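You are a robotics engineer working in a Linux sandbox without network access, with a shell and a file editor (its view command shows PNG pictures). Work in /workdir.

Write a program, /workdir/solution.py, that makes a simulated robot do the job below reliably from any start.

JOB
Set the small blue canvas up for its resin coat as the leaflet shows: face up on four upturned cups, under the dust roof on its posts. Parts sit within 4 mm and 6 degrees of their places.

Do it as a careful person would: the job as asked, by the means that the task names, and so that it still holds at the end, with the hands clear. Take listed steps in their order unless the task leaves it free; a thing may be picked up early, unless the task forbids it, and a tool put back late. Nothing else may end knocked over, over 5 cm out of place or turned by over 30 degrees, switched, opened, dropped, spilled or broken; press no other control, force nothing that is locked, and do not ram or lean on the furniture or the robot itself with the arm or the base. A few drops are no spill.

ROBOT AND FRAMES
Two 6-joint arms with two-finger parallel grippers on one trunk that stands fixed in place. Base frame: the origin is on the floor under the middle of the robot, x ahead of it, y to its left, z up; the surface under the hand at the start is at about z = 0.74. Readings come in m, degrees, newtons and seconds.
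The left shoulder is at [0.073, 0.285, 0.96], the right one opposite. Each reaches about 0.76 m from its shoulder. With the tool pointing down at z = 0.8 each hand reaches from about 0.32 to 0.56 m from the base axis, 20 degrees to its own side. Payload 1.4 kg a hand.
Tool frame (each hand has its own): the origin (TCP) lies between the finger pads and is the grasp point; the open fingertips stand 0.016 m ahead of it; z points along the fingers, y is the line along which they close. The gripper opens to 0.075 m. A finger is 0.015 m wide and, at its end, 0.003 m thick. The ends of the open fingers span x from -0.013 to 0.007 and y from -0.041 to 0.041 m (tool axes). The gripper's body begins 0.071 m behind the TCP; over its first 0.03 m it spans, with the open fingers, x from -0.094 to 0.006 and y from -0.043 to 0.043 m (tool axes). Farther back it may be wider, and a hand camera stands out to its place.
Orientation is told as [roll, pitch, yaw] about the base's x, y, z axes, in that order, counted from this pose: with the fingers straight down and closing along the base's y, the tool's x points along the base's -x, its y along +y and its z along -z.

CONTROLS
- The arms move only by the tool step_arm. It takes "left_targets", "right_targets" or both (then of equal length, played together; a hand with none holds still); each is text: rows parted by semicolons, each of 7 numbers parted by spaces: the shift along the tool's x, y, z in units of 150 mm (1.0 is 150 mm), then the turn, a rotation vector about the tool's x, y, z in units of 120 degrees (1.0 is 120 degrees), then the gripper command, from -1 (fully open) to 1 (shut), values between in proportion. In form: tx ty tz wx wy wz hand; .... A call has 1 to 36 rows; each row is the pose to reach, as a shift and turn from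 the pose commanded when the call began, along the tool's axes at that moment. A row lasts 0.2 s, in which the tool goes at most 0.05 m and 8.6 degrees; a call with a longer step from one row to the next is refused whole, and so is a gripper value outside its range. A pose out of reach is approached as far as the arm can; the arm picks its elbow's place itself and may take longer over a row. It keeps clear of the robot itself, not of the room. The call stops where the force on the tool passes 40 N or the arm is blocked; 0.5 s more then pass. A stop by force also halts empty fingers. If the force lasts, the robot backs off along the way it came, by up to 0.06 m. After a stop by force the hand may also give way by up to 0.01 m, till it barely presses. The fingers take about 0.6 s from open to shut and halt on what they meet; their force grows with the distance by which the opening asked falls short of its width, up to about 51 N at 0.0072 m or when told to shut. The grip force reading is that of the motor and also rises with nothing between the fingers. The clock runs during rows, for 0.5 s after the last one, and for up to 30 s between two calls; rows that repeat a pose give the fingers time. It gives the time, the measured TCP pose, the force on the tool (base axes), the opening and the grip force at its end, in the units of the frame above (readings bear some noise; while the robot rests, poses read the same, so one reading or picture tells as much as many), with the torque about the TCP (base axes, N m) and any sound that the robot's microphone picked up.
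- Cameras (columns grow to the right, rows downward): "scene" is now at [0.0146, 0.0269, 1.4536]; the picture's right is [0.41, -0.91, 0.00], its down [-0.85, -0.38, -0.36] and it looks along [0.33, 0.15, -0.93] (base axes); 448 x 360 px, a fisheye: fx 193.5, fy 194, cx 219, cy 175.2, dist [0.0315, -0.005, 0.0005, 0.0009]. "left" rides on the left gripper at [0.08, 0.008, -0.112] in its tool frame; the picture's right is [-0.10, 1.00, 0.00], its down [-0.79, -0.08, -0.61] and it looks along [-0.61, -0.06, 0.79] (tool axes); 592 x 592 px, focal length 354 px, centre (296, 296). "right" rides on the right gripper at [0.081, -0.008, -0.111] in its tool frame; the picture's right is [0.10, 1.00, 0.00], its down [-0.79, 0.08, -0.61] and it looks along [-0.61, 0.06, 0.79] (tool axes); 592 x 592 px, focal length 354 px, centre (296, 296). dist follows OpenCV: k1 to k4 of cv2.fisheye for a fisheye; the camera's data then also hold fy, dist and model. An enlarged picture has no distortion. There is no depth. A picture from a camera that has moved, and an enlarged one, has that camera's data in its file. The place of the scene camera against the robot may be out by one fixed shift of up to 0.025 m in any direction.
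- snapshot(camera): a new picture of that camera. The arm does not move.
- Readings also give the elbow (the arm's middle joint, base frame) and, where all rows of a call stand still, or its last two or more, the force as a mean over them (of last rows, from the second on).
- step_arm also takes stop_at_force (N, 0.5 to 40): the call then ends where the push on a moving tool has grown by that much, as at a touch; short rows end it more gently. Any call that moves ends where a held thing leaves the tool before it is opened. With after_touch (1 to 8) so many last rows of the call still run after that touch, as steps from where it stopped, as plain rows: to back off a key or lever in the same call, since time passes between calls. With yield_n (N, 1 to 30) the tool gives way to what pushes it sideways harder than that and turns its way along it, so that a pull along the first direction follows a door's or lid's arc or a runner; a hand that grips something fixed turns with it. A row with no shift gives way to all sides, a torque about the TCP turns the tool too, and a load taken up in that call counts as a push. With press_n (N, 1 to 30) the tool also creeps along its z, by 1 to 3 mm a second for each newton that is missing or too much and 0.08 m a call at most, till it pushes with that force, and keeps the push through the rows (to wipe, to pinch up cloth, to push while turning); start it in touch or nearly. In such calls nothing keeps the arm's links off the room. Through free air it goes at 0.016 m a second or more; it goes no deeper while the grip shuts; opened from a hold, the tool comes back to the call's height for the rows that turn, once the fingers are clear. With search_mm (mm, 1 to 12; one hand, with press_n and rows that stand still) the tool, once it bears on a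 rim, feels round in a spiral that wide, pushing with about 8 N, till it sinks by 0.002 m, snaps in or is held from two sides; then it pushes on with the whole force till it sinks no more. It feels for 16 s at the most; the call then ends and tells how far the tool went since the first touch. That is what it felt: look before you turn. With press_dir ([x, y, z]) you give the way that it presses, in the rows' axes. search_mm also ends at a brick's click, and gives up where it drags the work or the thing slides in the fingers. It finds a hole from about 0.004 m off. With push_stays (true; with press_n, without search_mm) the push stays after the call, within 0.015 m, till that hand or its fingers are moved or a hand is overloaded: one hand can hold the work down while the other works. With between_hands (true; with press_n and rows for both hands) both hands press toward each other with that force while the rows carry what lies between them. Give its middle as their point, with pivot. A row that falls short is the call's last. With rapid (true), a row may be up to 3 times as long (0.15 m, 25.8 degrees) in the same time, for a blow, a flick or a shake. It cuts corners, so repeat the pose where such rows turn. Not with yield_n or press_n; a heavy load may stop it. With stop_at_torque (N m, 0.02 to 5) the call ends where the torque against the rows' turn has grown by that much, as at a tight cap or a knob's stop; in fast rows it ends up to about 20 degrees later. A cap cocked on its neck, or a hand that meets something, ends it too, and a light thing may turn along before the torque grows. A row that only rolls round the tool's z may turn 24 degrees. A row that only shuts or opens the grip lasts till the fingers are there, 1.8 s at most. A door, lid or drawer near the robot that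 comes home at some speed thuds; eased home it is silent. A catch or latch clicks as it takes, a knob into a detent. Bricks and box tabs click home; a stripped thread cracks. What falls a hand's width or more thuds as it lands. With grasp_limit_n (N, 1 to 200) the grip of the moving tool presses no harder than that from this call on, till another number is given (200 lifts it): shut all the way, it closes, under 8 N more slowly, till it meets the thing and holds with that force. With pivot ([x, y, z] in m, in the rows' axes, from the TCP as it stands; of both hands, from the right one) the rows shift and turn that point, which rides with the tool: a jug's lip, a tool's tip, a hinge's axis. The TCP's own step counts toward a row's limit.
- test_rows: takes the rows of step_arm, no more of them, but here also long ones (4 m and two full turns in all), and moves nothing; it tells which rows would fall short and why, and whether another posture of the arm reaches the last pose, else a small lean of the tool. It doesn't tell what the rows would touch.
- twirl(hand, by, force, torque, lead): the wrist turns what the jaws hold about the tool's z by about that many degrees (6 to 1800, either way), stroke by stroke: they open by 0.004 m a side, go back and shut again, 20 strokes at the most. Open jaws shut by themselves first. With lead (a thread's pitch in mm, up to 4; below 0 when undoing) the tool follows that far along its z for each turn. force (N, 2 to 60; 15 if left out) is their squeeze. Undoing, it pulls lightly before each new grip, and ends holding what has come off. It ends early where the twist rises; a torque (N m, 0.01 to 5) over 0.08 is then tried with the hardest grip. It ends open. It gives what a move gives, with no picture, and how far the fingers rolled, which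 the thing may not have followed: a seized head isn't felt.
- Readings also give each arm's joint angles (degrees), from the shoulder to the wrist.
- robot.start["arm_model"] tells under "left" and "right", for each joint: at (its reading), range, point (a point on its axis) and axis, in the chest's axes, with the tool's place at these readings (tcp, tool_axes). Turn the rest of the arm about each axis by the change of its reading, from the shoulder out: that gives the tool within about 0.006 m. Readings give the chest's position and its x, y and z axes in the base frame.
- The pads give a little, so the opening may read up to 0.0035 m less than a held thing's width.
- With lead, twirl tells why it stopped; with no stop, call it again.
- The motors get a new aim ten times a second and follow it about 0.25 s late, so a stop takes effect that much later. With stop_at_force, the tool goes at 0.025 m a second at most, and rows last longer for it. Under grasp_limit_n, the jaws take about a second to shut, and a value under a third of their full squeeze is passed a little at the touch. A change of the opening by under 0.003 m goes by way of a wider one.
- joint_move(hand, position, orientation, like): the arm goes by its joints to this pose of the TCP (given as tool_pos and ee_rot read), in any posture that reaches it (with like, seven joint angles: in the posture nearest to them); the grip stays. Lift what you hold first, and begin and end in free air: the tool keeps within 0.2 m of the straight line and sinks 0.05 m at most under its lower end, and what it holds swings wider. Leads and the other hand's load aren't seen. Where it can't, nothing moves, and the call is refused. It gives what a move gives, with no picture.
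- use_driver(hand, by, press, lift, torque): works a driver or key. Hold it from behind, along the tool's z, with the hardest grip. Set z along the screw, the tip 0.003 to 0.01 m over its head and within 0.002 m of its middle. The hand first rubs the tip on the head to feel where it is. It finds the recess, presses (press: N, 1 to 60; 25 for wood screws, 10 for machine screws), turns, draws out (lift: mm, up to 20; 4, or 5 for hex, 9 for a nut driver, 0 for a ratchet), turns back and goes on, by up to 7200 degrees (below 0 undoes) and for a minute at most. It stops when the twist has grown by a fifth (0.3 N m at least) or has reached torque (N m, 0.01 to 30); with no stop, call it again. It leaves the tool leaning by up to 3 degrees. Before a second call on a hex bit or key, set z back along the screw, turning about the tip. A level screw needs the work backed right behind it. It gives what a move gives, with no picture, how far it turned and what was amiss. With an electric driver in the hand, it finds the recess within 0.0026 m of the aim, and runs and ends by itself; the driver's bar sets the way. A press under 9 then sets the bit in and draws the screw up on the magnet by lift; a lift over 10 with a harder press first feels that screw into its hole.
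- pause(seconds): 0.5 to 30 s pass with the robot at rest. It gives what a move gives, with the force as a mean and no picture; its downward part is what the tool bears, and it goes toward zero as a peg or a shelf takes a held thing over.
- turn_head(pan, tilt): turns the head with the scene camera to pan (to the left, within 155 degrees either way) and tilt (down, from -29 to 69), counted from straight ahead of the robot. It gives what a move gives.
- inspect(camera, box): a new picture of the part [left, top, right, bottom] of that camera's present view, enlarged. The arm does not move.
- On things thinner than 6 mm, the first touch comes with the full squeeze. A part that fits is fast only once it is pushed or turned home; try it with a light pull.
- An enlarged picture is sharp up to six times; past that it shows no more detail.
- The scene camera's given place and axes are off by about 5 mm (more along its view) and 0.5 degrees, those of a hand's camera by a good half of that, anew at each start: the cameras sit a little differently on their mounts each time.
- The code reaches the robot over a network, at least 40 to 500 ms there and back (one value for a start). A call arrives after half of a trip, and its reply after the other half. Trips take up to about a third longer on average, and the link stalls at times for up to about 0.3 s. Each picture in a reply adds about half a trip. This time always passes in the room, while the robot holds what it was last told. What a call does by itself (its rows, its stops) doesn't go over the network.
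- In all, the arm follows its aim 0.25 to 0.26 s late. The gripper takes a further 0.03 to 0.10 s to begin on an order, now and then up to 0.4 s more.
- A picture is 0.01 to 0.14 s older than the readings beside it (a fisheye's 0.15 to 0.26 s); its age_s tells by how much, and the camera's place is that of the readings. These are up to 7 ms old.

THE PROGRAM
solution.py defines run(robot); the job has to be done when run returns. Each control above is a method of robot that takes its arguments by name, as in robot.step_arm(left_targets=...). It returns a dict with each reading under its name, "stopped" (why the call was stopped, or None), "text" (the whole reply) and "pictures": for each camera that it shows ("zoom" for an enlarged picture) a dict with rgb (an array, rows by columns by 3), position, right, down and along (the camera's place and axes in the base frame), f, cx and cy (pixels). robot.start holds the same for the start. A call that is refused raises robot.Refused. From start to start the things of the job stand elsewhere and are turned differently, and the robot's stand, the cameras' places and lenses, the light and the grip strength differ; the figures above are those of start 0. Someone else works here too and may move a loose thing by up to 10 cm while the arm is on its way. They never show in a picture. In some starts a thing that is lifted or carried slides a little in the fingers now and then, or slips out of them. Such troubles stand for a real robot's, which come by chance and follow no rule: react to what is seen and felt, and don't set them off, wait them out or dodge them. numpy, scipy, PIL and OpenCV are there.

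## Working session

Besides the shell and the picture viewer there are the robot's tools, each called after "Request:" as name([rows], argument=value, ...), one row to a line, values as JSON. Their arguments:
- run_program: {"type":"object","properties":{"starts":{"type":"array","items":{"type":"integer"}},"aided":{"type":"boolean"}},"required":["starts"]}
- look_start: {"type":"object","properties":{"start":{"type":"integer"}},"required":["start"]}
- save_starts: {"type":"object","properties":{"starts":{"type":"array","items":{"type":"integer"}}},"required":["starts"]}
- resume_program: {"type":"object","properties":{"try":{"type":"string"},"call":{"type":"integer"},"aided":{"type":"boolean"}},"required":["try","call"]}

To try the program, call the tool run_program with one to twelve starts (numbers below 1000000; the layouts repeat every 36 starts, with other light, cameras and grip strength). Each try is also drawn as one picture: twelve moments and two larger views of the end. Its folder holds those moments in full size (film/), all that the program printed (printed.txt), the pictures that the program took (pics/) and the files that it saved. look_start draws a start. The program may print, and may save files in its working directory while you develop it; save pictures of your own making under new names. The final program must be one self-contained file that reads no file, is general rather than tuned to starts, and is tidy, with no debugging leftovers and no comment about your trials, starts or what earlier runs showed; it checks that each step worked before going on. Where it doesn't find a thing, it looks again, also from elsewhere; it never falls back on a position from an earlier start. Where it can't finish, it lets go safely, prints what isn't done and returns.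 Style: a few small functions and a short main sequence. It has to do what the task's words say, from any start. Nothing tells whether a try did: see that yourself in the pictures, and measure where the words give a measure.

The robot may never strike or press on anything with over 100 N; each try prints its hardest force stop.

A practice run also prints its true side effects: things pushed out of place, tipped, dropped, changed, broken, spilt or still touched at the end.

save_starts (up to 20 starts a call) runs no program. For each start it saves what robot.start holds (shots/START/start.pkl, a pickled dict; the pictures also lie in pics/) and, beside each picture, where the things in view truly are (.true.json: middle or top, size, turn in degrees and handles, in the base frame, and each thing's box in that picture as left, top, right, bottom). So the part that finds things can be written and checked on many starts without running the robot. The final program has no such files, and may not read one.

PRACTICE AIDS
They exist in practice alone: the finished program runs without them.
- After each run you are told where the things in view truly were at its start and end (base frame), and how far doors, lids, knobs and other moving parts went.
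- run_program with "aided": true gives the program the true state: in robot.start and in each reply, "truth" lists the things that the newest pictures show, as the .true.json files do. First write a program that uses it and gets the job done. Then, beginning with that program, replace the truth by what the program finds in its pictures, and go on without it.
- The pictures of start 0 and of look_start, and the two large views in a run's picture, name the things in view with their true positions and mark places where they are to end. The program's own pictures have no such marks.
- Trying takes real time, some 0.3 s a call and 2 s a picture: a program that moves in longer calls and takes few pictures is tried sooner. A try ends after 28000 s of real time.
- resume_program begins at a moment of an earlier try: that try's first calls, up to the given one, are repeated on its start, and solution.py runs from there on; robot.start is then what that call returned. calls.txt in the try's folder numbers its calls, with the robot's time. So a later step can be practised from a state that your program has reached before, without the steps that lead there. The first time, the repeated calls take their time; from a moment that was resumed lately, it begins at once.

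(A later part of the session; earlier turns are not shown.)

View /workdir/pics/m.png

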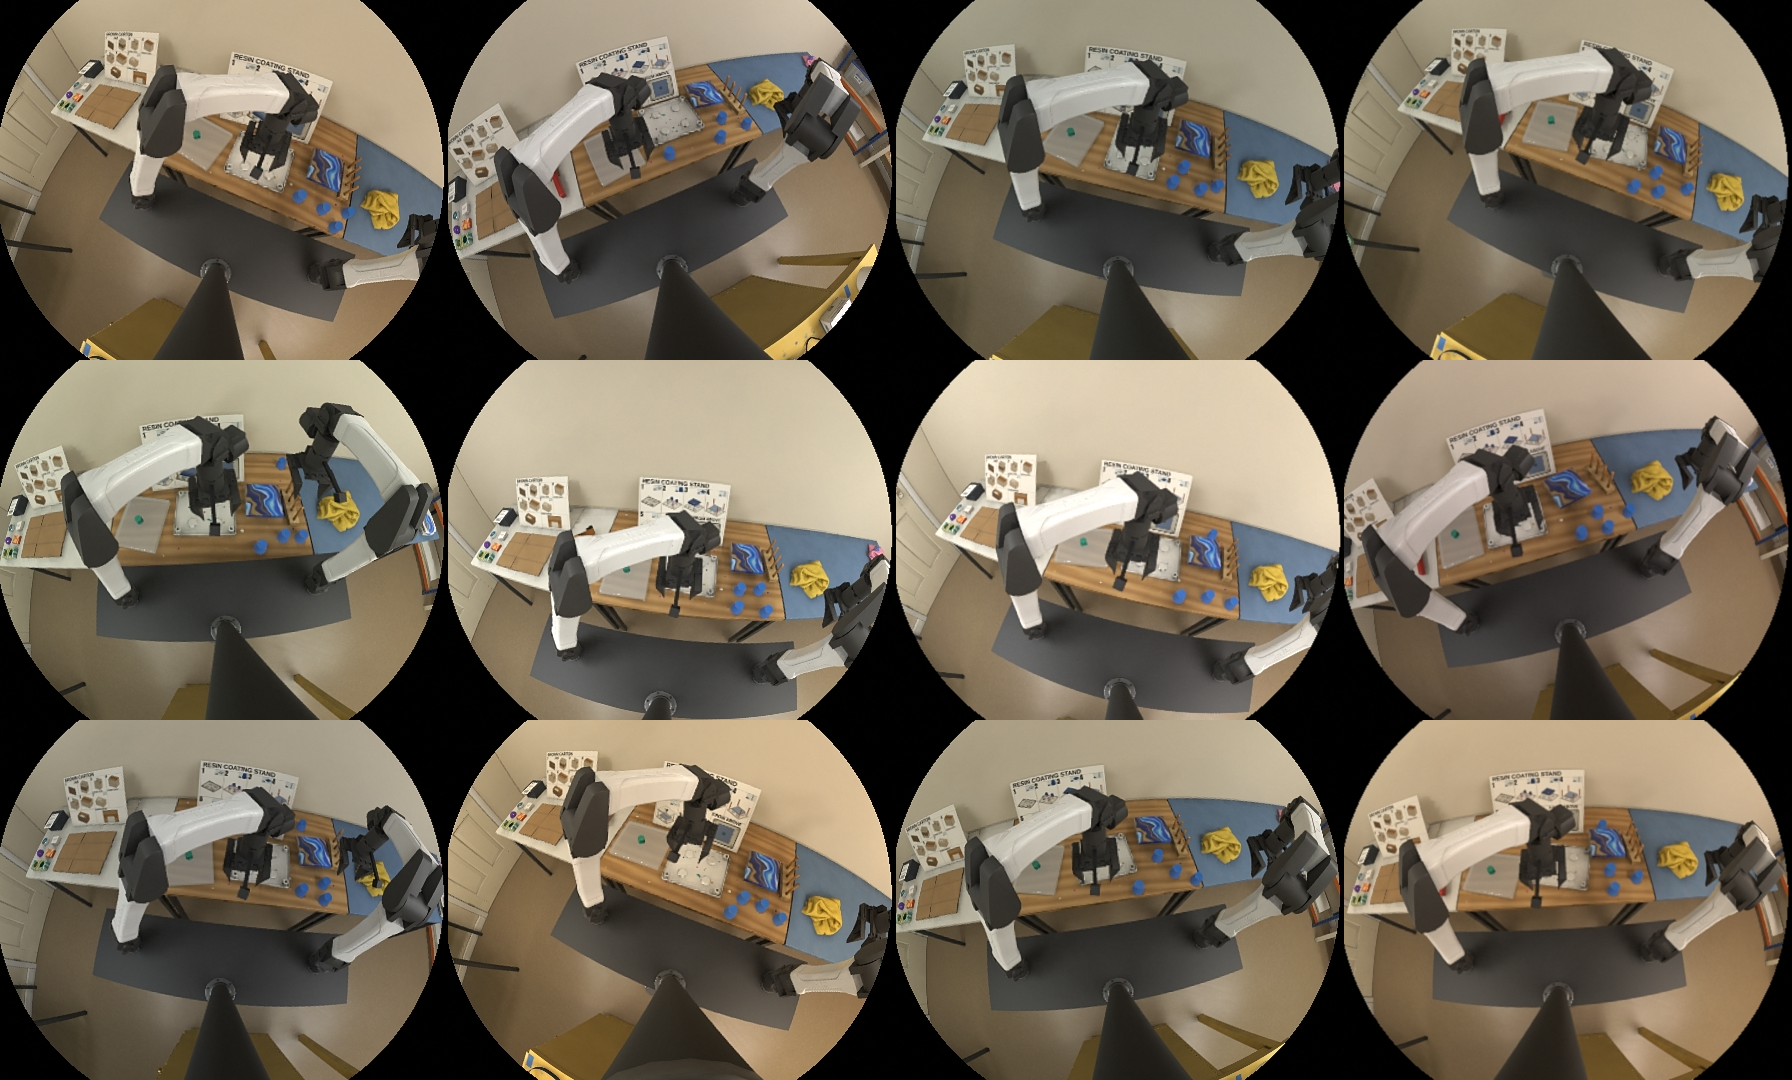

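```bash
cd /workdir; sed -n 150,400p dump.txt | grep -v "roof post" | cut -c1-75; cat > solution.py <<'E'
import numpy as np, pickle
def run(robot):
    r=robot.joint_move(hand='left',position=[0.22,0.5,1.0],orientation=[0,0,0])
    print(r['text'])
    r=robot.turn_head(pan=0,tilt=50)
    print(r['text'], r['pictures'].keys())
    r=robot.snapshot(camera='scene')
    print(r['text'])
    for box in ([150,100,260,190],[170,175,260,255],[240,170,350,280],[100,170,190,260]):
        r=robot.inspect(camera='scene',box=box)
        print(r['text'],{k:(v if k!='rgb' else v.shape) for k,v in r['pictures']['zoom'].items()})
E
```

```text
   post holder (0.526, -0.383, 0.753) [0.044, 0.172, 0.026] -90.0  
   riser cup (0.318, -0.406, 0.762) [0.051, 0.051, 0.045] 78.0  
   riser cup (0.318, -0.146, 0.762) [0.051, 0.051, 0.045] 162.0  
   riser cup (0.366, -0.322, 0.762) [0.051, 0.051, 0.045] -110.0  
   riser cup (0.452, -0.263, 0.762) [0.051, 0.051, 0.045] -66.0  
   small blue canvas (0.583, -0.266, 0.784) [0.15, 0.15, 0.018] -92.0  
   yellow t-shirt (0.493, -0.631, 0.766) None None  
== 11 [0.2728, 0.0281, 0.9557] [0.2531, -0.5905, 0.957] [-4.1, 66.9] [0.0, 
   canvas block (0.556, -0.245, 0.757) [0.1, 0.1, 0.035] -90.0  
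   drip tray (0.468, -0.035, 0.753) [0.25, 0.21, 0.026] 78.0  
   dust roof (0.445, 0.263, 0.766) [0.238, 0.198, 0.052] -103.0  
   post holder (0.547, -0.37, 0.753) [0.044, 0.172, 0.026] -85.0  
   riser cup (0.337, -0.247, 0.762) [0.051, 0.051, 0.045] 161.0  
   riser cup (0.388, -0.363, 0.762) [0.051, 0.051, 0.045] 26.0  
   riser cup (0.428, -0.246, 0.762) [0.051, 0.051, 0.045] -94.0  
   riser cup (0.681, -0.253, 0.762) [0.051, 0.051, 0.045] -174.0  
   small blue canvas (0.556, -0.245, 0.784) [0.15, 0.15, 0.018] -90.0  
   yellow t-shirt (0.493, -0.631, 0.766) None None  
== 12 [0.2707, -0.0345, 0.9571] [0.1994, -0.6287, 0.9559] [-6.7, 68.8] [0.0
   canvas block (0.459, -0.3, 0.757) [0.1, 0.1, 0.035] -90.0  
   coating leaflet (0.644, 0.004, 0.873) [0.42, 0.193, 0.265] -89.0  
   drip tray (0.409, -0.043, 0.753) [0.25, 0.21, 0.026] -93.0  
   dust roof (0.394, 0.234, 0.766) [0.238, 0.198, 0.052] 6.0  
   post holder (0.432, -0.438, 0.753) [0.044, 0.172, 0.026] -86.0  
   riser cup (0.238, -0.265, 0.762) [0.051, 0.051, 0.045] 51.0  
   riser cup (0.241, -0.126, 0.762) [0.051, 0.051, 0.045] 69.0  
   riser cup (0.262, -0.425, 0.762) [0.051, 0.051, 0.045] -40.0  
   riser cup (0.33, -0.287, 0.762) [0.051, 0.051, 0.045] -25.0  
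   small blue canvas (0.459, -0.3, 0.784) [0.15, 0.15, 0.018] -90.0  
   yellow t-shirt (0.393, -0.681, 0.766) None None  
== 13 [0.3246, 0.0917, 0.955] [0.226, -0.5056, 0.9924] [10.5, 57.2] [-0.000
   canvas block (0.518, -0.203, 0.757) [0.1, 0.1, 0.035] -90.0  
   coating leaflet (0.698, 0.102, 0.873) [0.42, 0.193, 0.265] -90.0  
   drip tray (0.398, 0.061, 0.753) [0.25, 0.21, 0.026] -90.0  
   dust roof (0.436, 0.33, 0.766) [0.238, 0.198, 0.052] -90.0  
   post holder (0.482, -0.34, 0.753) [0.044, 0.172, 0.026] -93.0  
   riser cup (0.281, -0.12, 0.762) [0.051, 0.051, 0.045] -21.0  
   riser cup (0.294, -0.336, 0.762) [0.051, 0.051, 0.045] 9.0  
   riser cup (0.355, -0.24, 0.762) [0.051, 0.051, 0.045] 0.0  
   riser cup (0.388, -0.158, 0.762) [0.051, 0.051, 0.045] 51.0  
   small blue canvas (0.518, -0.203, 0.784) [0.15, 0.15, 0.018] -90.0  
   yellow t-shirt (0.443, -0.581, 0.766) None None  
== 14 [0.274, 0.0283, 0.9808] [0.3188, -0.3198, 0.9825] [-25.4, 67.9] [-0.0
   canvas block (0.542, -0.28, 0.757) [0.1, 0.1, 0.035] -85.0  
   drip tray (0.482, -0.048, 0.753) [0.25, 0.21, 0.026] -89.0  
   dust roof (0.475, 0.231, 0.766) [0.238, 0.198, 0.052] -94.0  
   post holder (0.578, -0.41, 0.753) [0.044, 0.172, 0.026] -93.0  
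   riser cup (0.324, -0.199, 0.762) [0.051, 0.051, 0.045] -177.0  
   riser cup (0.359, -0.368, 0.762) [0.051, 0.051, 0.045] 47.0  
   riser cup (0.404, -0.256, 0.762) [0.051, 0.051, 0.045] -112.0  
   riser cup (0.667, -0.337, 0.762) [0.051, 0.051, 0.045] 101.0  
   small blue canvas (0.542, -0.28, 0.784) [0.15, 0.15, 0.018] -85.0  
== 15 [0.3249, 0.0922, 0.9553] [0.2788, -0.5733, 0.9553] [24.1, 68.8] [-0.0
   canvas block (0.524, -0.217, 0.757) [0.1, 0.1, 0.035] -88.0  
   coating leaflet (0.681, 0.122, 0.873) [0.42, 0.193, 0.265] -89.0  
   drip tray (0.452, 0.055, 0.753) [0.25, 0.21, 0.026] -89.0  
   dust roof (0.441, 0.33, 0.766) [0.238, 0.198, 0.052] -89.0  
   post holder (0.481, -0.345, 0.753) [0.044, 0.172, 0.026] -90.0  
   riser cup (0.286, -0.122, 0.762) [0.051, 0.051, 0.045] -143.0  
   riser cup (0.306, -0.33, 0.762) [0.051, 0.051, 0.045] 172.0  
   riser cup (0.348, -0.231, 0.762) [0.051, 0.051, 0.045] -94.0  
   riser cup (0.385, -0.12, 0.762) [0.051, 0.051, 0.045] -179.0  
   small blue canvas (0.524, -0.217, 0.784) [0.15, 0.15, 0.018] -88.0  
   yellow t-shirt (0.443, -0.581, 0.766) None None  
== 16 [0.2687, -0.0436, 0.9577] [0.1578, -0.5403, 1.0197] [-10.7, 68.8] [-0
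   canvas block (0.526, -0.54, 0.757) [0.1, 0.1, 0.035] -101.0  
   drip tray (0.492, -0.29, 0.753) [0.25, 0.21, 0.026] -92.0  
   dust roof (0.464, -0.014, 0.766) [0.238, 0.198, 0.052] 168.0  
   red tape gun (0.495, 0.239, 0.769) [0.307, 0.125, 0.058] 10.0  [[0.406, 
   riser cup (0.329, -0.199, 0.762) [0.051, 0.051, 0.045] 176.0  
   riser cup (0.332, -0.323, 0.762) [0.051, 0.051, 0.045] 100.0  
   riser cup (0.36, -0.638, 0.762) [0.051, 0.051, 0.045] -93.0  
   riser cup (0.363, -0.479, 0.762) [0.051, 0.051, 0.045] 98.0  
   small blue canvas (0.526, -0.54, 0.784) [0.15, 0.15, 0.018] -101.0  
== 17 [0.2678, 0.0449, 0.9963] [0.3599, -0.2842, 0.9552] [9.0, 68.0] [0.000
   coating leaflet (0.611, 0.196, 0.873) [0.42, 0.193, 0.265] -87.0  
   drip tray (0.369, 0.059, 0.753) [0.25, 0.21, 0.026] -95.0  
   dust roof (0.381, 0.334, 0.766) [0.238, 0.198, 0.052] -89.0  
   post holder (0.461, -0.33, 0.753) [0.044, 0.172, 0.026] -92.0  
   riser cup (0.237, -0.222, 0.762) [0.051, 0.051, 0.045] -19.0  
   riser cup (0.256, -0.3, 0.762) [0.051, 0.051, 0.045] -90.0  
   riser cup (0.272, -0.369, 0.762) [0.051, 0.051, 0.045] -176.0  
   riser cup (0.35, -0.144, 0.762) [0.051, 0.051, 0.045] -95.0  
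   small blue canvas (0.476, -0.202, 0.784) [0.15, 0.15, 0.018] -89.0  
   yellow t-shirt (0.393, -0.581, 0.766) None None  
== 18 [0.2747, 0.0143, 0.9567] [0.2144, -0.5115, 1.0013] [11.4, 45.9] [-0.0
   canvas block (0.499, -0.204, 0.757) [0.1, 0.1, 0.035] -89.0  
   drip tray (0.401, 0.061, 0.753) [0.25, 0.21, 0.026] 91.0  
   dust roof (0.415, 0.326, 0.766) [0.238, 0.198, 0.052] -91.0  
   post holder (0.51, -0.333, 0.753) [0.044, 0.172, 0.026] -92.0  
   riser cup (0.24, -0.33, 0.762) [0.051, 0.051, 0.045] 106.0  
   riser cup (0.309, -0.134, 0.762) [0.051, 0.051, 0.045] -76.0  
   riser cup (0.349, -0.334, 0.762) [0.051, 0.051, 0.045] -72.0  
   riser cup (0.354, -0.246, 0.762) [0.051, 0.051, 0.045] -179.0  
   small blue canvas (0.499, -0.204, 0.784) [0.15, 0.15, 0.018] -89.0  
   yellow t-shirt (0.443, -0.581, 0.766) None None  
== 19 [0.2754, -0.0017, 0.9565] [0.1793, -0.5338, 1.0284] [-22.6, 68.8] [-0
   drip tray (0.486, -0.105, 0.753) [0.25, 0.21, 0.026] -90.0  
   dust roof (0.508, 0.168, 0.766) [0.238, 0.198, 0.052] -80.0  
   riser cup (0.332, -0.142, 0.762) [0.051, 0.051, 0.045] 100.0  
   riser cup (0.34, -0.296, 0.762) [0.051, 0.051, 0.045] -102.0  
   riser cup (0.367, -0.537, 0.762) [0.051, 0.051, 0.045] -12.0  
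   riser cup (0.45, -0.291, 0.762) [0.051, 0.051, 0.045] -110.0  
   small blue canvas (0.584, -0.366, 0.784) [0.15, 0.15, 0.018] -90.0  
   yellow t-shirt (0.493, -0.731, 0.766) None None  
== 20 [0.2745, 0.0127, 0.9556] [0.1901, -0.5315, 1.0043] [0.0, 44.6] [-0.00
   canvas block (0.52, -0.31, 0.757) [0.1, 0.1, 0.035] -100.0  
   coating leaflet (0.69, 0.005, 0.873) [0.42, 0.193, 0.265] -90.0  
   drip tray (0.454, -0.035, 0.753) [0.25, 0.21, 0.026] -98.0  
   dust roof (0.412, 0.247, 0.766) [0.238, 0.198, 0.052] 170.0  
   post holder (0.476, -0.433, 0.753) [0.044, 0.172, 0.026] -90.0  
   riser cup (0.28, -0.141, 0.762) [0.051, 0.051, 0.045] 131.0  
   riser cup (0.322, -0.334, 0.762) [0.051, 0.051, 0.045] 171.0  
   riser cup (0.34, -0.432, 0.762) [0.051, 0.051, 0.045] 103.0  
   riser cup (0.347, -0.239, 0.762) [0.051, 0.051, 0.045] -98.0  
   small blue canvas (0.52, -0.31, 0.784) [0.15, 0.15, 0.018] -100.0  
   yellow t-shirt (0.443, -0.681, 0.766) None None  
== 21 [0.2734, 0.0308, 0.9556] [0.255, -0.5905, 0.9555] [-17.4, 66.9] [0.0,
   canvas block (0.522, -0.208, 0.757) [0.1, 0.1, 0.035] -81.0  
   coating leaflet (0.6, 0.124, 0.873) [0.42, 0.193, 0.265] -92.0  
   drip tray (0.364, 0.026, 0.753) [0.25, 0.21, 0.026] -87.0  
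   dust roof (0.344, 0.31, 0.766) [0.238, 0.198, 0.052] 87.0  
   post holder (0.432, -0.343, 0.753) [0.044, 0.172, 0.026] -92.0  
   riser cup (0.227, -0.21, 0.762) [0.051, 0.051, 0.045] -132.0  
   riser cup (0.232, -0.375, 0.762) [0.051, 0.051, 0.045] -19.0  
   riser cup (0.311, -0.266, 0.762) [0.051, 0.051, 0.045] -4.0  
   riser cup (0.358, -0.185, 0.762) [0.051, 0.051, 0.045] -78.0  
   small blue canvas (0.522, -0.208, 0.784) [0.15, 0.15, 0.018] -81.0  
   yellow t-shirt (0.393, -0.581, 0.766) None None  
== 22 [0.2733, -0.0324, 0.9568] [0.2984, -0.3954, 0.9544] [-1.2, 47.0] [0.0
   canvas block (0.506, -0.348, 0.757) [0.1, 0.1, 0.035] -85.0  
   drip tray (0.501, -0.098, 0.753) [0.25, 0.21, 0.026] -88.0  
   dust roof (0.467, 0.173, 0.766) [0.238, 0.198, 0.052] -86.0  
   post holder (0.549, -0.489, 0.753) [0.044, 0.172, 0.026] -93.0  
   riser cup (0.32, -0.13, 0.762) [0.051, 0.051, 0.045] 69.0  
   riser cup (0.33, -0.215, 0.762) [0.051, 0.051, 0.045] 57.0  
   riser cup (0.366, -0.356, 0.762) [0.051, 0.051, 0.045] 108.0  
   riser cup (0.373, -0.469, 0.762) [0.051, 0.051, 0.045] -111.0  
   small blue canvas (0.506, -0.348, 0.784) [0.15, 0.15, 0.018] -85.0  
   yellow t-shirt (0.493, -0.731, 0.766) None None  
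== 23 [0.2746, 0.0299, 0.9557] [0.301, -0.2539, 1.0232] [19.2, 46.9] [0.000
   canvas block (0.556, -0.245, 0.757) [0.1, 0.1, 0.035] -90.0  
   drip tray (0.481, -0.01, 0.753) [0.25, 0.21, 0.026] -95.0  
   dust roof (0.449, 0.267, 0.766) [0.238, 0.198, 0.052] -93.0  
   post holder (0.568, -0.382, 0.753) [0.044, 0.172, 0.026] -87.0  
   riser cup (0.321, -0.124, 0.762) [0.051, 0.051, 0.045] 89.0  
   riser cup (0.346, -0.273, 0.762) [0.051, 0.051, 0.045] 104.0  
   riser cup (0.393, -0.357, 0.762) [0.051, 0.051, 0.045] -8.0  
   riser cup (0.431, -0.211, 0.762) [0.051, 0.051, 0.045] -38.0  
   small blue canvas (0.556, -0.245, 0.784) [0.15, 0.15, 0.018] -90.0  
```

Request:
run_program(starts=[0], aided=true)

```text
start 0: the program ran to its end; ended at 4 s after 7 calls; force stops 0; side effects: none; picture: runs/004_start0/film.png
truly, at the start (base frame, m): drip tray middle [0.41, 0.006, 0.753], turned -89.0 degrees; riser cup middle [0.324, -0.191, 0.762], turned 137.0 degrees; riser cup middle [0.315, -0.303, 0.762], turned -92.0 degrees; riser cup middle [0.263, -0.378, 0.762], turned -162.0 degrees; riser cup middle [0.342, -0.423, 0.762], turned -107.0 degrees; small blue canvas middle [0.471, -0.265, 0.784], turned -90.0 degrees; roof post middle [0.41, -0.383, 0.804], turned -90.0 degrees; roof post middle [0.454, -0.383, 0.804], turned -90.0 degrees; roof post middle [0.498, -0.383, 0.804], turned -90.0 degrees; roof post middle [0.542, -0.383, 0.804], turned -90.0 degrees; dust roof middle [0.394, 0.288, 0.766], turned 80.0 degrees; yellow t-shirt middle [0.443, -0.631, 0.766], its own corners (two of the hem, then the upper outer ends) [[0.461, -0.639, 0.741], [0.427, -0.581, 0.741], [0.405, -0.544, 0.745], [0.509, -0.704, 0.741]],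 the middle of its top edge [0.442, -0.516, 0.741], 24% lying open; post holder middle [0.476, -0.383, 0.753], turned -90.0 degrees; canvas block middle [0.471, -0.265, 0.757], turned -90.0 degrees; coating leaflet middle [0.657, 0.048, 0.873], turned -85.0 degrees
truly, at the end (base frame, m): drip tray middle [0.41, 0.006, 0.753], turned -89.0 degrees; riser cup middle [0.324, -0.191, 0.762], turned 137.0 degrees; riser cup middle [0.315, -0.303, 0.762], turned -92.0 degrees; riser cup middle [0.263, -0.378, 0.762], turned -162.0 degrees; riser cup middle [0.342, -0.423, 0.762], turned -107.0 degrees; small blue canvas middle [0.471, -0.265, 0.784], turned -90.0 degrees; roof post middle [0.41, -0.383, 0.804], turned -90.0 degrees; roof post middle [0.454, -0.383, 0.804], turned -90.0 degrees; roof post middle [0.498, -0.383, 0.804], turned -90.0 degrees; roof post middle [0.542, -0.383, 0.804], turned -90.0 degrees; dust roof middle [0.394, 0.288, 0.766], turned 80.0 degrees; yellow t-shirt middle [0.443, -0.631, 0.766], its own corners (two of the hem, then the upper outer ends) [[0.461, -0.639, 0.741], [0.427, -0.581, 0.741], [0.405, -0.544, 0.745], [0.509, -0.704, 0.741]], the middle of its top edge [0.442, -0.516, 0.741], 24% lying open; red tape gun middle [0.445, 0.539, 0.769], turned 10.0 degrees; post holder middle [0.476, -0.383, 0.753], turned -90.0 degrees; brown carton back bottom flap middle [0.322, 0.815, 0.751], turned to 0.0 degrees (shut 90.0, open 0.0); brown carton back wall middle [0.411, 0.815, 0.751], turned to 178.0 degrees (shut 90.0, open 0.0)
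truly, parts that move: brown carton back bottom flap turns from 90 (shut) to 0 (open) degrees: 0 at the start, 0 to 0 on the way, 0 at the end; brown carton back wall turns from 90 (shut) to 0 (open) degrees: 178 at the start, 178 to 178 on the way, 178 at the end
pos: [0.2156, -0.6114, 0.9565]
right_ee_rot: [-1.4, 0.5, -0.2]
right_force: [0.6, 0.9, 0.1]
right_wrist_torque: [-0.01, 0.02, 0.03]
right_grip_width: 0.0749
right_finger_force: 0.0
right_joint angles: [-56.8, 20.9, 0.0, 85.2, 73.1, 91.2, -56.6]
right_elbow: [0.1227, -0.396, 1.2046]
chest position: [-0.0, -0.0001, 0.96]
chest axes: [[1.0, 0.0002, 0.0], [-0.0002, 1.0, 0.0], [0.0, 0.0, 1.0]]
head pan, tilt: [24.0, 68.8]
time_s: 3.2
left_tool_pos: [0.2215, 0.5034, 0.9989]
left_ee_rot: [0.9, 0.4, 0.2]
left_force: [0.2, 0.0, -0.1]
left_wrist_torque: [0.05, -0.01, 0.01]
left_grip_width: 0.0751
left_finger_force: 0.1
left_joint angles: [-44.2, 3.5, 0.0, 96.8, 79.4, 90.9, -44.0]
left_elbow: [0.0833, 0.3251, 1.2243]
right_tool_pos: [0.2157, -0.6114, 0.9565]
right_ee_rot: [-1.4, 0.5, -0.2]
right_force: [0.4, -1.3, 0.1]
right_wrist_torque: [-0.01, 0.01, 0.02]
right_grip_width: 0.0749
right_finger_force: 0.1
right_joint angles: [-56.8, 20.9, 0.0, 85.2, 73.1, 91.2, -56.6]
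right_elbow: [0.1227, -0.396, 1.2046]
chest position: [0.0001, -0.0001, 0.96]
chest axes: [[1.0, 0.0, 0.0], [0.0, 1.0, 0.0], [0.0, 0.0, 1.0]]
head pan, tilt: [0.0, 50.1] dict_keys([])
taken
3.76 times; it has an f, cx and cy of its own {'position': array([ 4.9300e-02, -1.0000e-04,  1.4802e+00]), 'right': array([-9.e-04, -1.e+00,  0.e+00]), 'down': array([-7.667e-01,  7.000e-04, -6.420e-01]), 'along': array([ 6.420e-01, -6.000e-04, -7.667e-01]), 'f': 728.5, 'cx': 283.6, 'cy': 349.3, 'age_s': 0.192, 'rgb': (448, 448, 3)}
4.64 times; it has an f, cx and cy of its own {'position': array([ 4.9300e-02, -1.0000e-04,  1.4802e+00]), 'right': array([-9.e-04, -1.e+00,  0.e+00]), 'down': array([-7.667e-01,  7.000e-04, -6.420e-01]), 'along': array([ 6.420e-01, -6.000e-04, -7.667e-01]), 'f': 897.2, 'cx': 244.4, 'cy': 25.6, 'age_s': 0.178, 'rgb': (448, 448, 3)}
2.97 times; it has an f, cx and cy of its own {'position': array([ 4.9300e-02, -1.0000e-04,  1.4802e+00]), 'right': array([-9.e-04, -1.e+00,  0.e+00]), 'down': array([-7.667e-01,  7.000e-04, -6.420e-01]), 'along': array([ 6.420e-01, -6.000e-04, -7.667e-01]), 'f': 575.6, 'cx': -63.0, 'cy': 29.1, 'age_s': 0.188, 'rgb': (448, 448, 3)}
3.88 times; it has an f, cx and cy of its own {'position': array([ 4.9300e-02, -1.0000e-04,  1.4802e+00]), 'right': array([-9.e-04, -1.e+00,  0.e+00]), 'down': array([-7.667e-01,  7.000e-04, -6.420e-01]), 'along': array([ 6.420e-01, -6.000e-04, -7.667e-01]), 'f': 750.6, 'cx': 561.3, 'cy': 35.7, 'age_s': 0.198, 'rgb': (448, 448, 3)}
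```

```bash
cd /workdir; ls -R runs/004_start0; cat runs/004_start0/calls.txt; cat > mont.py <<'E'
import sys
from PIL import Image
def mont(files,out='pics/m.png',cols=3,scale=1):
    ims=[Image.open(f).convert('RGB') if isinstance(f,str) else Image.fromarray(f) for f in files]
    ims=[i.resize((int(i.width*scale),int(i.height*scale)),Image.LANCZOS) for i in ims]
    w=max(i.width for i in ims);h=max(i.height for i in ims)
    cols=min(cols,len(ims))
    W=Image.new('RGB',(w*cols,h*((len(ims)+cols-1)//cols)))
    for k,i in enumerate(ims): W.paste(i,(w*(k%cols),h*(k//cols)))
    W.save(out)
if __name__=='__main__':
    mont(sys.argv[3:],cols=int(sys.argv[1]),scale=float(sys.argv[2]))
E
python3 mont.py 2 1.8 runs/004_start0/pics/*zoom*.png
```

```text
runs/004_start0:
calls.txt
film
film.png
pics
printed.txt
solution.py

runs/004_start0/film:
00_0s.png
01_0s.png
02_0s.png
03_3s.png
04_3s.png
05_3s.png
06_3s.png
07_3s.png
08_3s.png
09_4s.png
10_4s.png
11_4s.png

runs/004_start0/pics:
000_left.json
000_left.png
000_right.json
000_right.png
000_scene.json
000_scene.png
003_scene.json
003_scene.png
004_zoom.json
004_zoom.png
005_zoom.json
005_zoom.png
006_zoom.json
006_zoom.png
007_zoom.json
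007_zoom.png
1 1.9 s joint_move
2 3.2 s turn_head
3 3.3 s snapshot
4 3.4 s inspect
5 3.5 s inspect
6 3.6 s inspect
7 3.7 s inspect
```

View /workdir/pics/m.png

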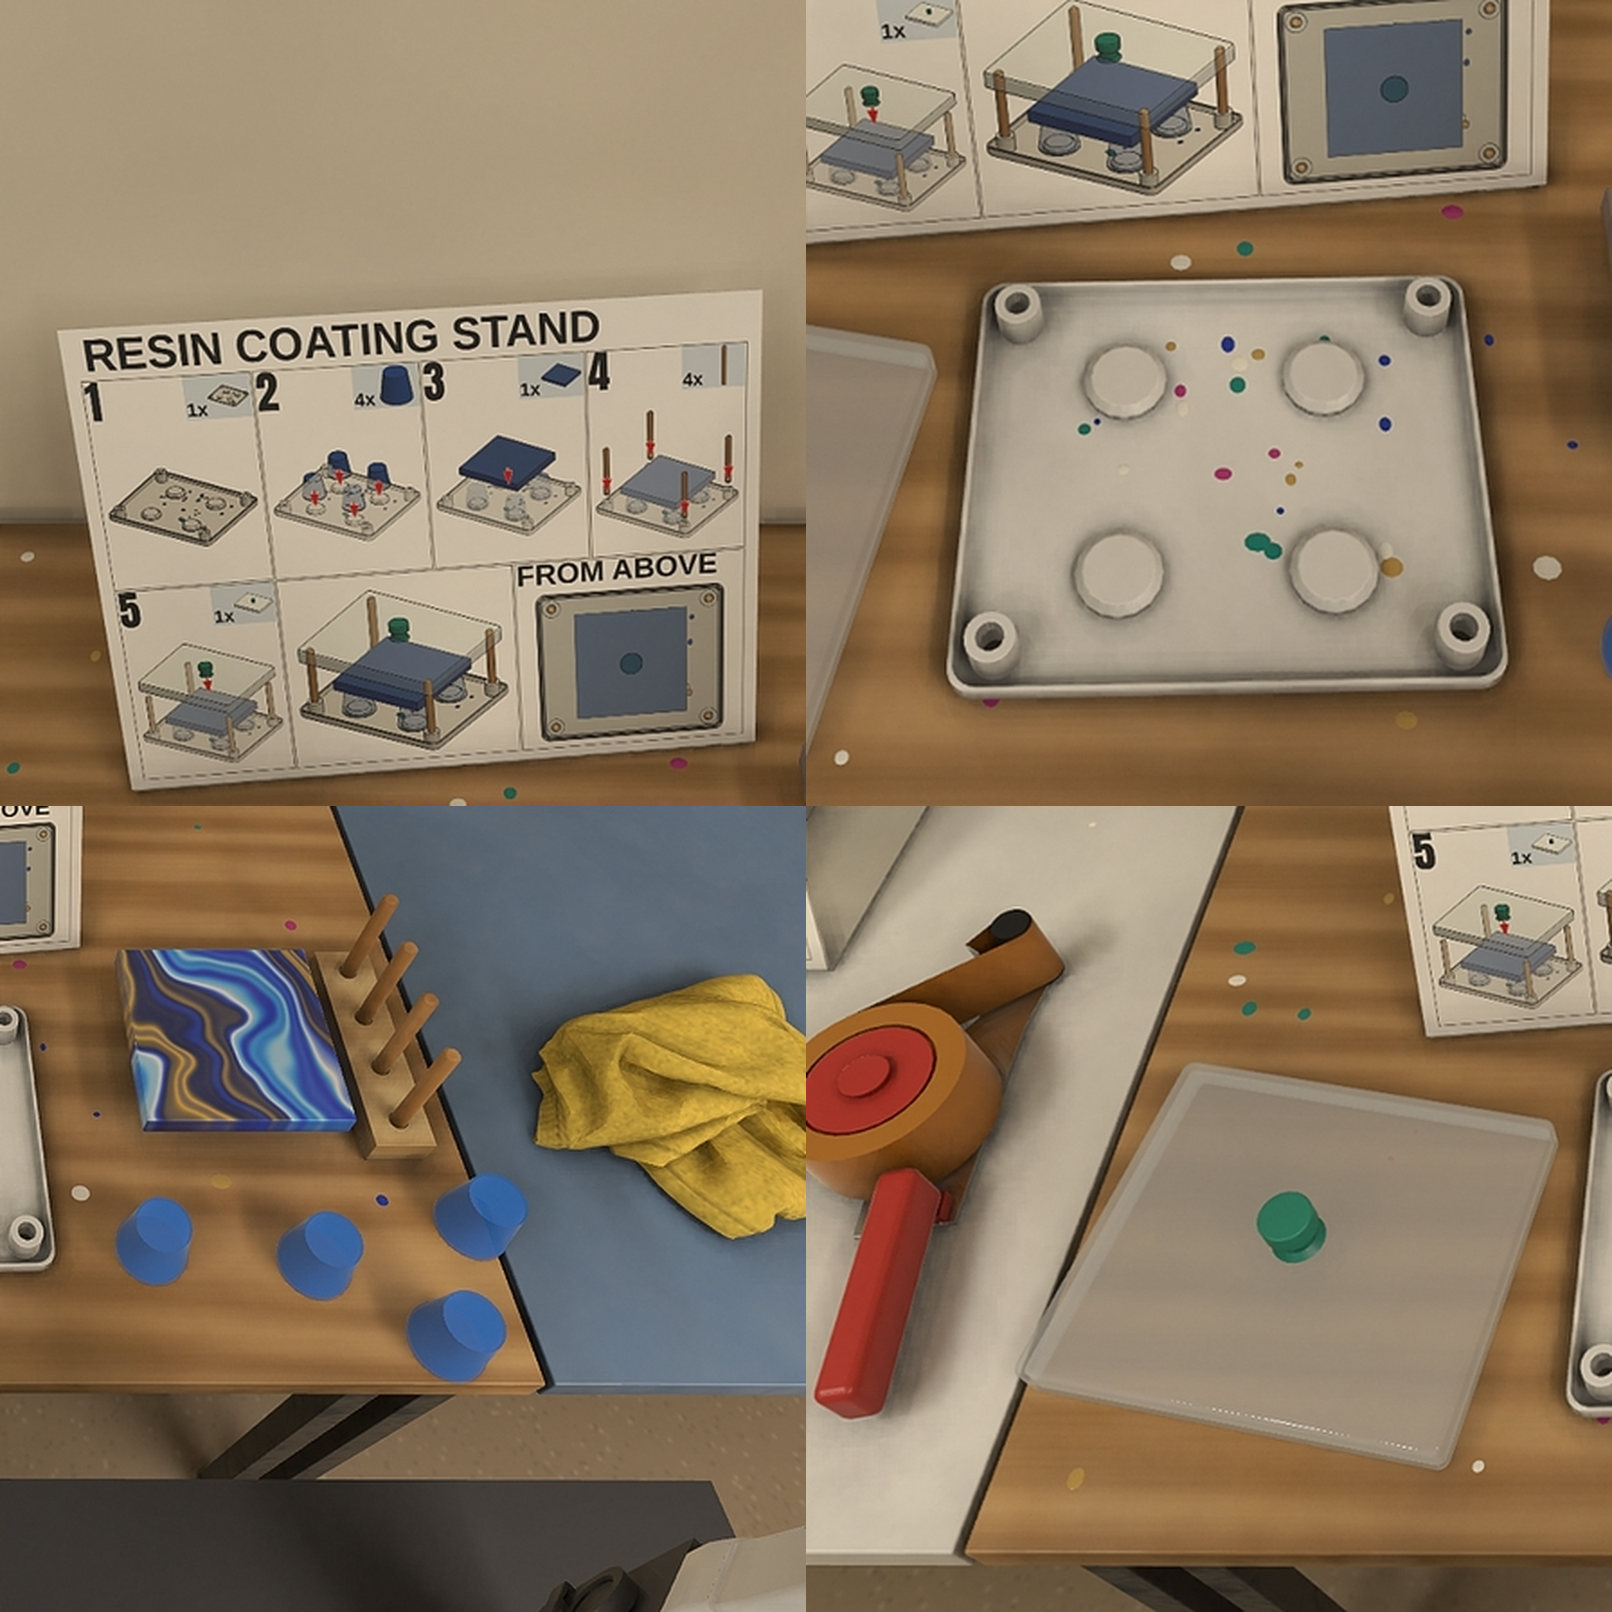

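```bash
cd /workdir; mkdir -p src; cat > src/base0.py <<'E'
import numpy as np, pickle, time
from scipy.spatial.transform import Rotation as Rot
DOWN=np.diag([-1.,1,-1])
def rpy2R(r): return Rot.from_euler('xyz',r,degrees=True).as_matrix()@DOWN
def R2rpy(R): return Rot.from_matrix(R@DOWN).as_euler('xyz',degrees=True)
class Bot:
    def __init__(s,robot): s.r=robot; s.now=robot.start; s.log=[]
    def call(s,name,**k):
        r=getattr(s.r,name)(**k)
        if 'left_tool_pos' in r: s.now=r
        s.log.append((name,k,r))
        return r
    def pose(s,h): return np.array(s.now[h+'_tool_pos']),rpy2R(s.now[h+'_ee_rot'])
    def rel(s,h,d,w=(0,0,0),g=-1,step=0.03,hold=0,**k):
        p,R=s.pose(h); d=R.T@np.array(d,float); w=R.T@np.array(w,float)
        n=max(1,int(np.ceil(max(np.linalg.norm(d)/step,np.linalg.norm(w)/7))))
        rows=[' '.join('%.6f'%v for v in [*(d*i/n/0.15),*(w*i/n/120),g]) for i in list(range(1,n+1))+[n]*hold]
        return s.call('step_arm',**{h+'_targets':';'.join(rows)},**k)
    def to(s,h,P,Rt,g=-1,**k):
        p,R=s.pose(h)
        return s.rel(h,np.array(P)-p,Rot.from_matrix(Rt@R.T).as_rotvec(degrees=True),g,**k)
    def px(s,cam,P):
        v=np.array([cam['right'],cam['down'],cam['along']])@(np.array(P)-cam['position'])
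        r=np.hypot(v[0],v[1]); th=np.arctan2(r,v[2]); k=cam['dist']
        td=th*(1+k[0]*th**2+k[1]*th**4+k[2]*th**6+k[3]*th**8)
        return np.array([cam['cx']+cam['f']*td*v[0]/r,cam['cy']+cam['fy']*td*v[1]/r])
    def zoom(s,cam,P,half):
        u,v=s.px(cam,P)
        return s.call('inspect',camera='scene',box=[int(u-half),int(v-half),int(u+half),int(v+half)])
    def save(s): pickle.dump(s.log,open('log.pkl','wb'))
E
cat src/base0.py - > solution.py <<'E'
def run(robot):
    np.set_printoptions(precision=2,suppress=True,linewidth=200)
    b=Bot(robot)
    b.call('joint_move',hand='left',position=[0.22,0.5,1.0],orientation=[0,0,0])
    b.call('turn_head',pan=-10,tilt=60)
    cam=b.call('snapshot',camera='scene')['pictures']['scene']
    r=b.call('joint_move',hand='right',position=[0.4,-0.1,0.95],orientation=[0,0,0])
    cmd=np.array([0.4,-0.1,0.95])
    def show(t): print(t,(b.pose('right')[0]-cmd)*1000,b.now['right_ee_rot'],b.now['right_force'],b.now['right_joint angles'],b.now['time_s'],list(b.now['pictures']))
    show('jm')
    for ax in range(3):
        for d in [1,1,1,1,1,1,-1,-1,-1,-1,-1,-1,-1,-1,-1,-1,20,-20]:
            v=np.zeros(3); v[ax]=d/1000; cmd+=v
            r=b.rel('right',v); show((ax,d))
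    print(r['text'])
    b.call('pause',seconds=3); show('pause')
    b.save()
E
```

```text
(no output)
```

Request:
run_program(starts=[0], aided=true)

```text
start 0: the program ran to its end; ended at 51 s after 59 calls; force stops 0; side effects: none; picture: runs/005_start0/film.png
truly, at the start (base frame, m): drip tray middle [0.41, 0.006, 0.753], turned -89.0 degrees; riser cup middle [0.324, -0.191, 0.762], turned 137.0 degrees; riser cup middle [0.315, -0.303, 0.762], turned -92.0 degrees; riser cup middle [0.263, -0.378, 0.762], turned -162.0 degrees; riser cup middle [0.342, -0.423, 0.762], turned -107.0 degrees; small blue canvas middle [0.471, -0.265, 0.784], turned -90.0 degrees; roof post middle [0.41, -0.383, 0.804], turned -90.0 degrees; roof post middle [0.454, -0.383, 0.804], turned -90.0 degrees; roof post middle [0.498, -0.383, 0.804], turned -90.0 degrees; roof post middle [0.542, -0.383, 0.804], turned -90.0 degrees; dust roof middle [0.394, 0.288, 0.766], turned 80.0 degrees; yellow t-shirt middle [0.443, -0.631, 0.766], its own corners (two of the hem, then the upper outer ends) [[0.461, -0.639, 0.741], [0.427, -0.581, 0.741], [0.405, -0.544, 0.745], [0.509, -0.704, 0.741]], the middle of its top edge [0.442, -0.516, 0.741], 24% lying open; post holder middle [0.476, -0.383, 0.753], turned -90.0 degrees; canvas block middle [0.471, -0.265, 0.757], turned -90.0 degrees; coating leaflet middle [0.657, 0.048, 0.873], turned -85.0 degrees
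truly, at the end (base frame, m): drip tray middle [0.41, 0.006, 0.753], turned -89.0 degrees; riser cup middle [0.324, -0.191, 0.762], turned 137.0 degrees; riser cup middle [0.315, -0.303, 0.762], turned -92.0 degrees; small blue canvas middle [0.471, -0.265, 0.784], turned -90.0 degrees; dust roof middle [0.394, 0.288, 0.766], turned 80.0 degrees; coating leaflet middle [0.657, 0.048, 0.873], turned -85.0 degrees; red tape gun middle [0.445, 0.539, 0.769], turned 10.0 degrees; post holder middle [0.476, -0.383, 0.753], turned -90.0 degrees; brown carton back bottom flap middle [0.322, 0.815, 0.751], turned to 0.0 degrees (shut 90.0, open 0.0); brown carton back wall middle [0.411, 0.815, 0.751], turned to 178.0 degrees (shut 90.0, open 0.0)
truly, parts that move: brown carton back bottom flap turns from 90 (shut) to 0 (open) degrees: 0 at the start, 0 to 0 on the way, 0 at the end; brown carton back wall turns from 90 (shut) to 0 (open) degrees: 178 at the start, 178 to 178 on the way, 178 at the end
 -7. ] [-0.3, 1.0, 0.0] [-1.1, -0.2, -0.5] [27.5, 37.1, 0.0, 63.1, 80.9, 89.8, 27.5] 36.6 []
(2, 1) [-2.   1.5 -7.8] [-0.3, 1.0, 0.0] [0.9, 0.7, -2.0] [27.5, 37.0, 0.0, 63.1, 80.9, 89.8, 27.5] 37.4 []
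(2, 1) [-1.9  1.4 -8.8] [-0.3, 1.0, 0.0] [0.7, 1.1, -1.4] [27.5, 37.0, 0.0, 63.1, 80.9, 89.8, 27.5] 38.2 []
(2, -1) [-1.9  1.6 -7.8] [-0.3, 1.0, 0.0] [-0.3, 0.1, -1.4] [27.5, 37.0, 0.0, 63.1, 80.9, 89.8, 27.5] 39.0 []
(2, -1) [-1.9  1.6 -6.7] [-0.3, 1.0, 0.0] [0.3, 0.1, -1.2] [27.5, 37.0, 0.0, 63.1, 80.9, 89.8, 27.5] 39.8 []
(2, -1) [-1.8  1.6 -5.7] [-0.3, 0.9, 0.0] [-0.1, 0.6, -1.0] [27.5, 37.0, 0.0, 63.1, 80.9, 89.8, 27.5] 40.5 []
(2, -1) [-1.6  1.7 -4.7] [-0.3, 0.9, 0.0] [1.0, 1.6, -0.3] [27.5, 37.0, 0.0, 63.0, 80.8, 89.8, 27.5] 41.3 []
(2, -1) [-1.3  1.7 -3.7] [-0.2, 0.8, 0.0] [4.9, 3.2, 0.3] [27.5, 37.0, 0.0, 63.0, 80.8, 89.8, 27.5] 42.1 []
(2, -1) [-2.   1.6 -3.5] [-0.3, 0.9, 0.0] [6.0, 3.7, 2.2] [27.5, 37.0, 0.0, 63.4, 80.6, 89.8, 27.5] 42.9 []
(2, -1) [-2.   1.4 -2.9] [-0.3, 1.0, 0.0] [1.7, 1.9, 0.1] [27.5, 37.0, 0.0, 63.4, 80.6, 89.8, 27.5] 43.7 []
(2, -1) [-1.3  1.5 -2.5] [-0.2, 0.9, 0.0] [3.9, 3.0, 1.7] [27.4, 37.0, 0.0, 63.5, 80.4, 89.8, 27.5] 44.5 []
(2, -1) [-1.8  1.2 -2.6] [-0.3, 1.0, 0.0] [3.8, 3.2, 0.7] [27.4, 37.0, 0.0, 63.8, 80.2, 89.8, 27.5] 45.2 []
(2, -1) [-1.7  1.1 -2.7] [-0.3, 1.0, 0.0] [4.0, 2.0, 0.4] [27.5, 37.0, 0.0, 64.0, 80.0, 89.8, 27.5] 46.0 []
(2, 20) [ 0.8  1.7 -1. ] [0.3, -0.3, 0.0] [2.8, 2.5, 1.1] [27.4, 36.7, 0.0, 59.3, 83.6, 89.8, 27.4] 46.8 []
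(2, -20) [-0.4  1.5 -0.5] [-0.1, 0.6, 0.0] [5.9, 3.3, 2.2] [27.4, 37.0, 0.0, 63.6, 80.1, 89.8, 27.4] 47.6 []
time_s: 47.6
left_tool_pos: [0.2208, 0.5038, 0.9983]
left_ee_rot: [0.6, 0.6, 0.0]
left_force: [1.5, 0.9, 0.3]
left_wrist_torque: [0.08, 0.02, 0.02]
left_grip_width: 0.0751
left_finger_force: 0.0
left_joint angles: [-44.3, 3.7, 0.0, 96.8, 79.5, 90.9, -44.3]
left_elbow: [0.0867, 0.3249, 1.2214]
right_tool_pos: [0.3956, -0.1025, 0.9455]
right_ee_rot: [-0.1, 0.6, 0.0]
right_force: [5.9, 3.3, 2.2]
right_wrist_torque: [0.0, 0.04, 0.0]
right_grip_width: 0.0749
right_finger_force: 0.1
right_joint angles: [27.4, 37.0, 0.0, 63.6, 80.1, 89.8, 27.4]
right_elbow: [0.2207, -0.2176, 1.1705]
right joints allow a turn about the tool's z of: [90.0, -150.0]
chest position: [0.0001, -0.0001, 0.96]
chest axes: [[1.0, 0.0, 0.0], [0.0, 1.0, 0.0], [0.0, 0.0, 1.0]]
head pan, tilt: [-10.0, 60.0]
pause [-0.7  1.1 -0.6] [-0.2, 0.7, -0.1] [3.1, 3.1, 1.1] [27.4, 37.0, 0.0, 63.6, 80.2, 89.8, 27.4] 51.1 []
```

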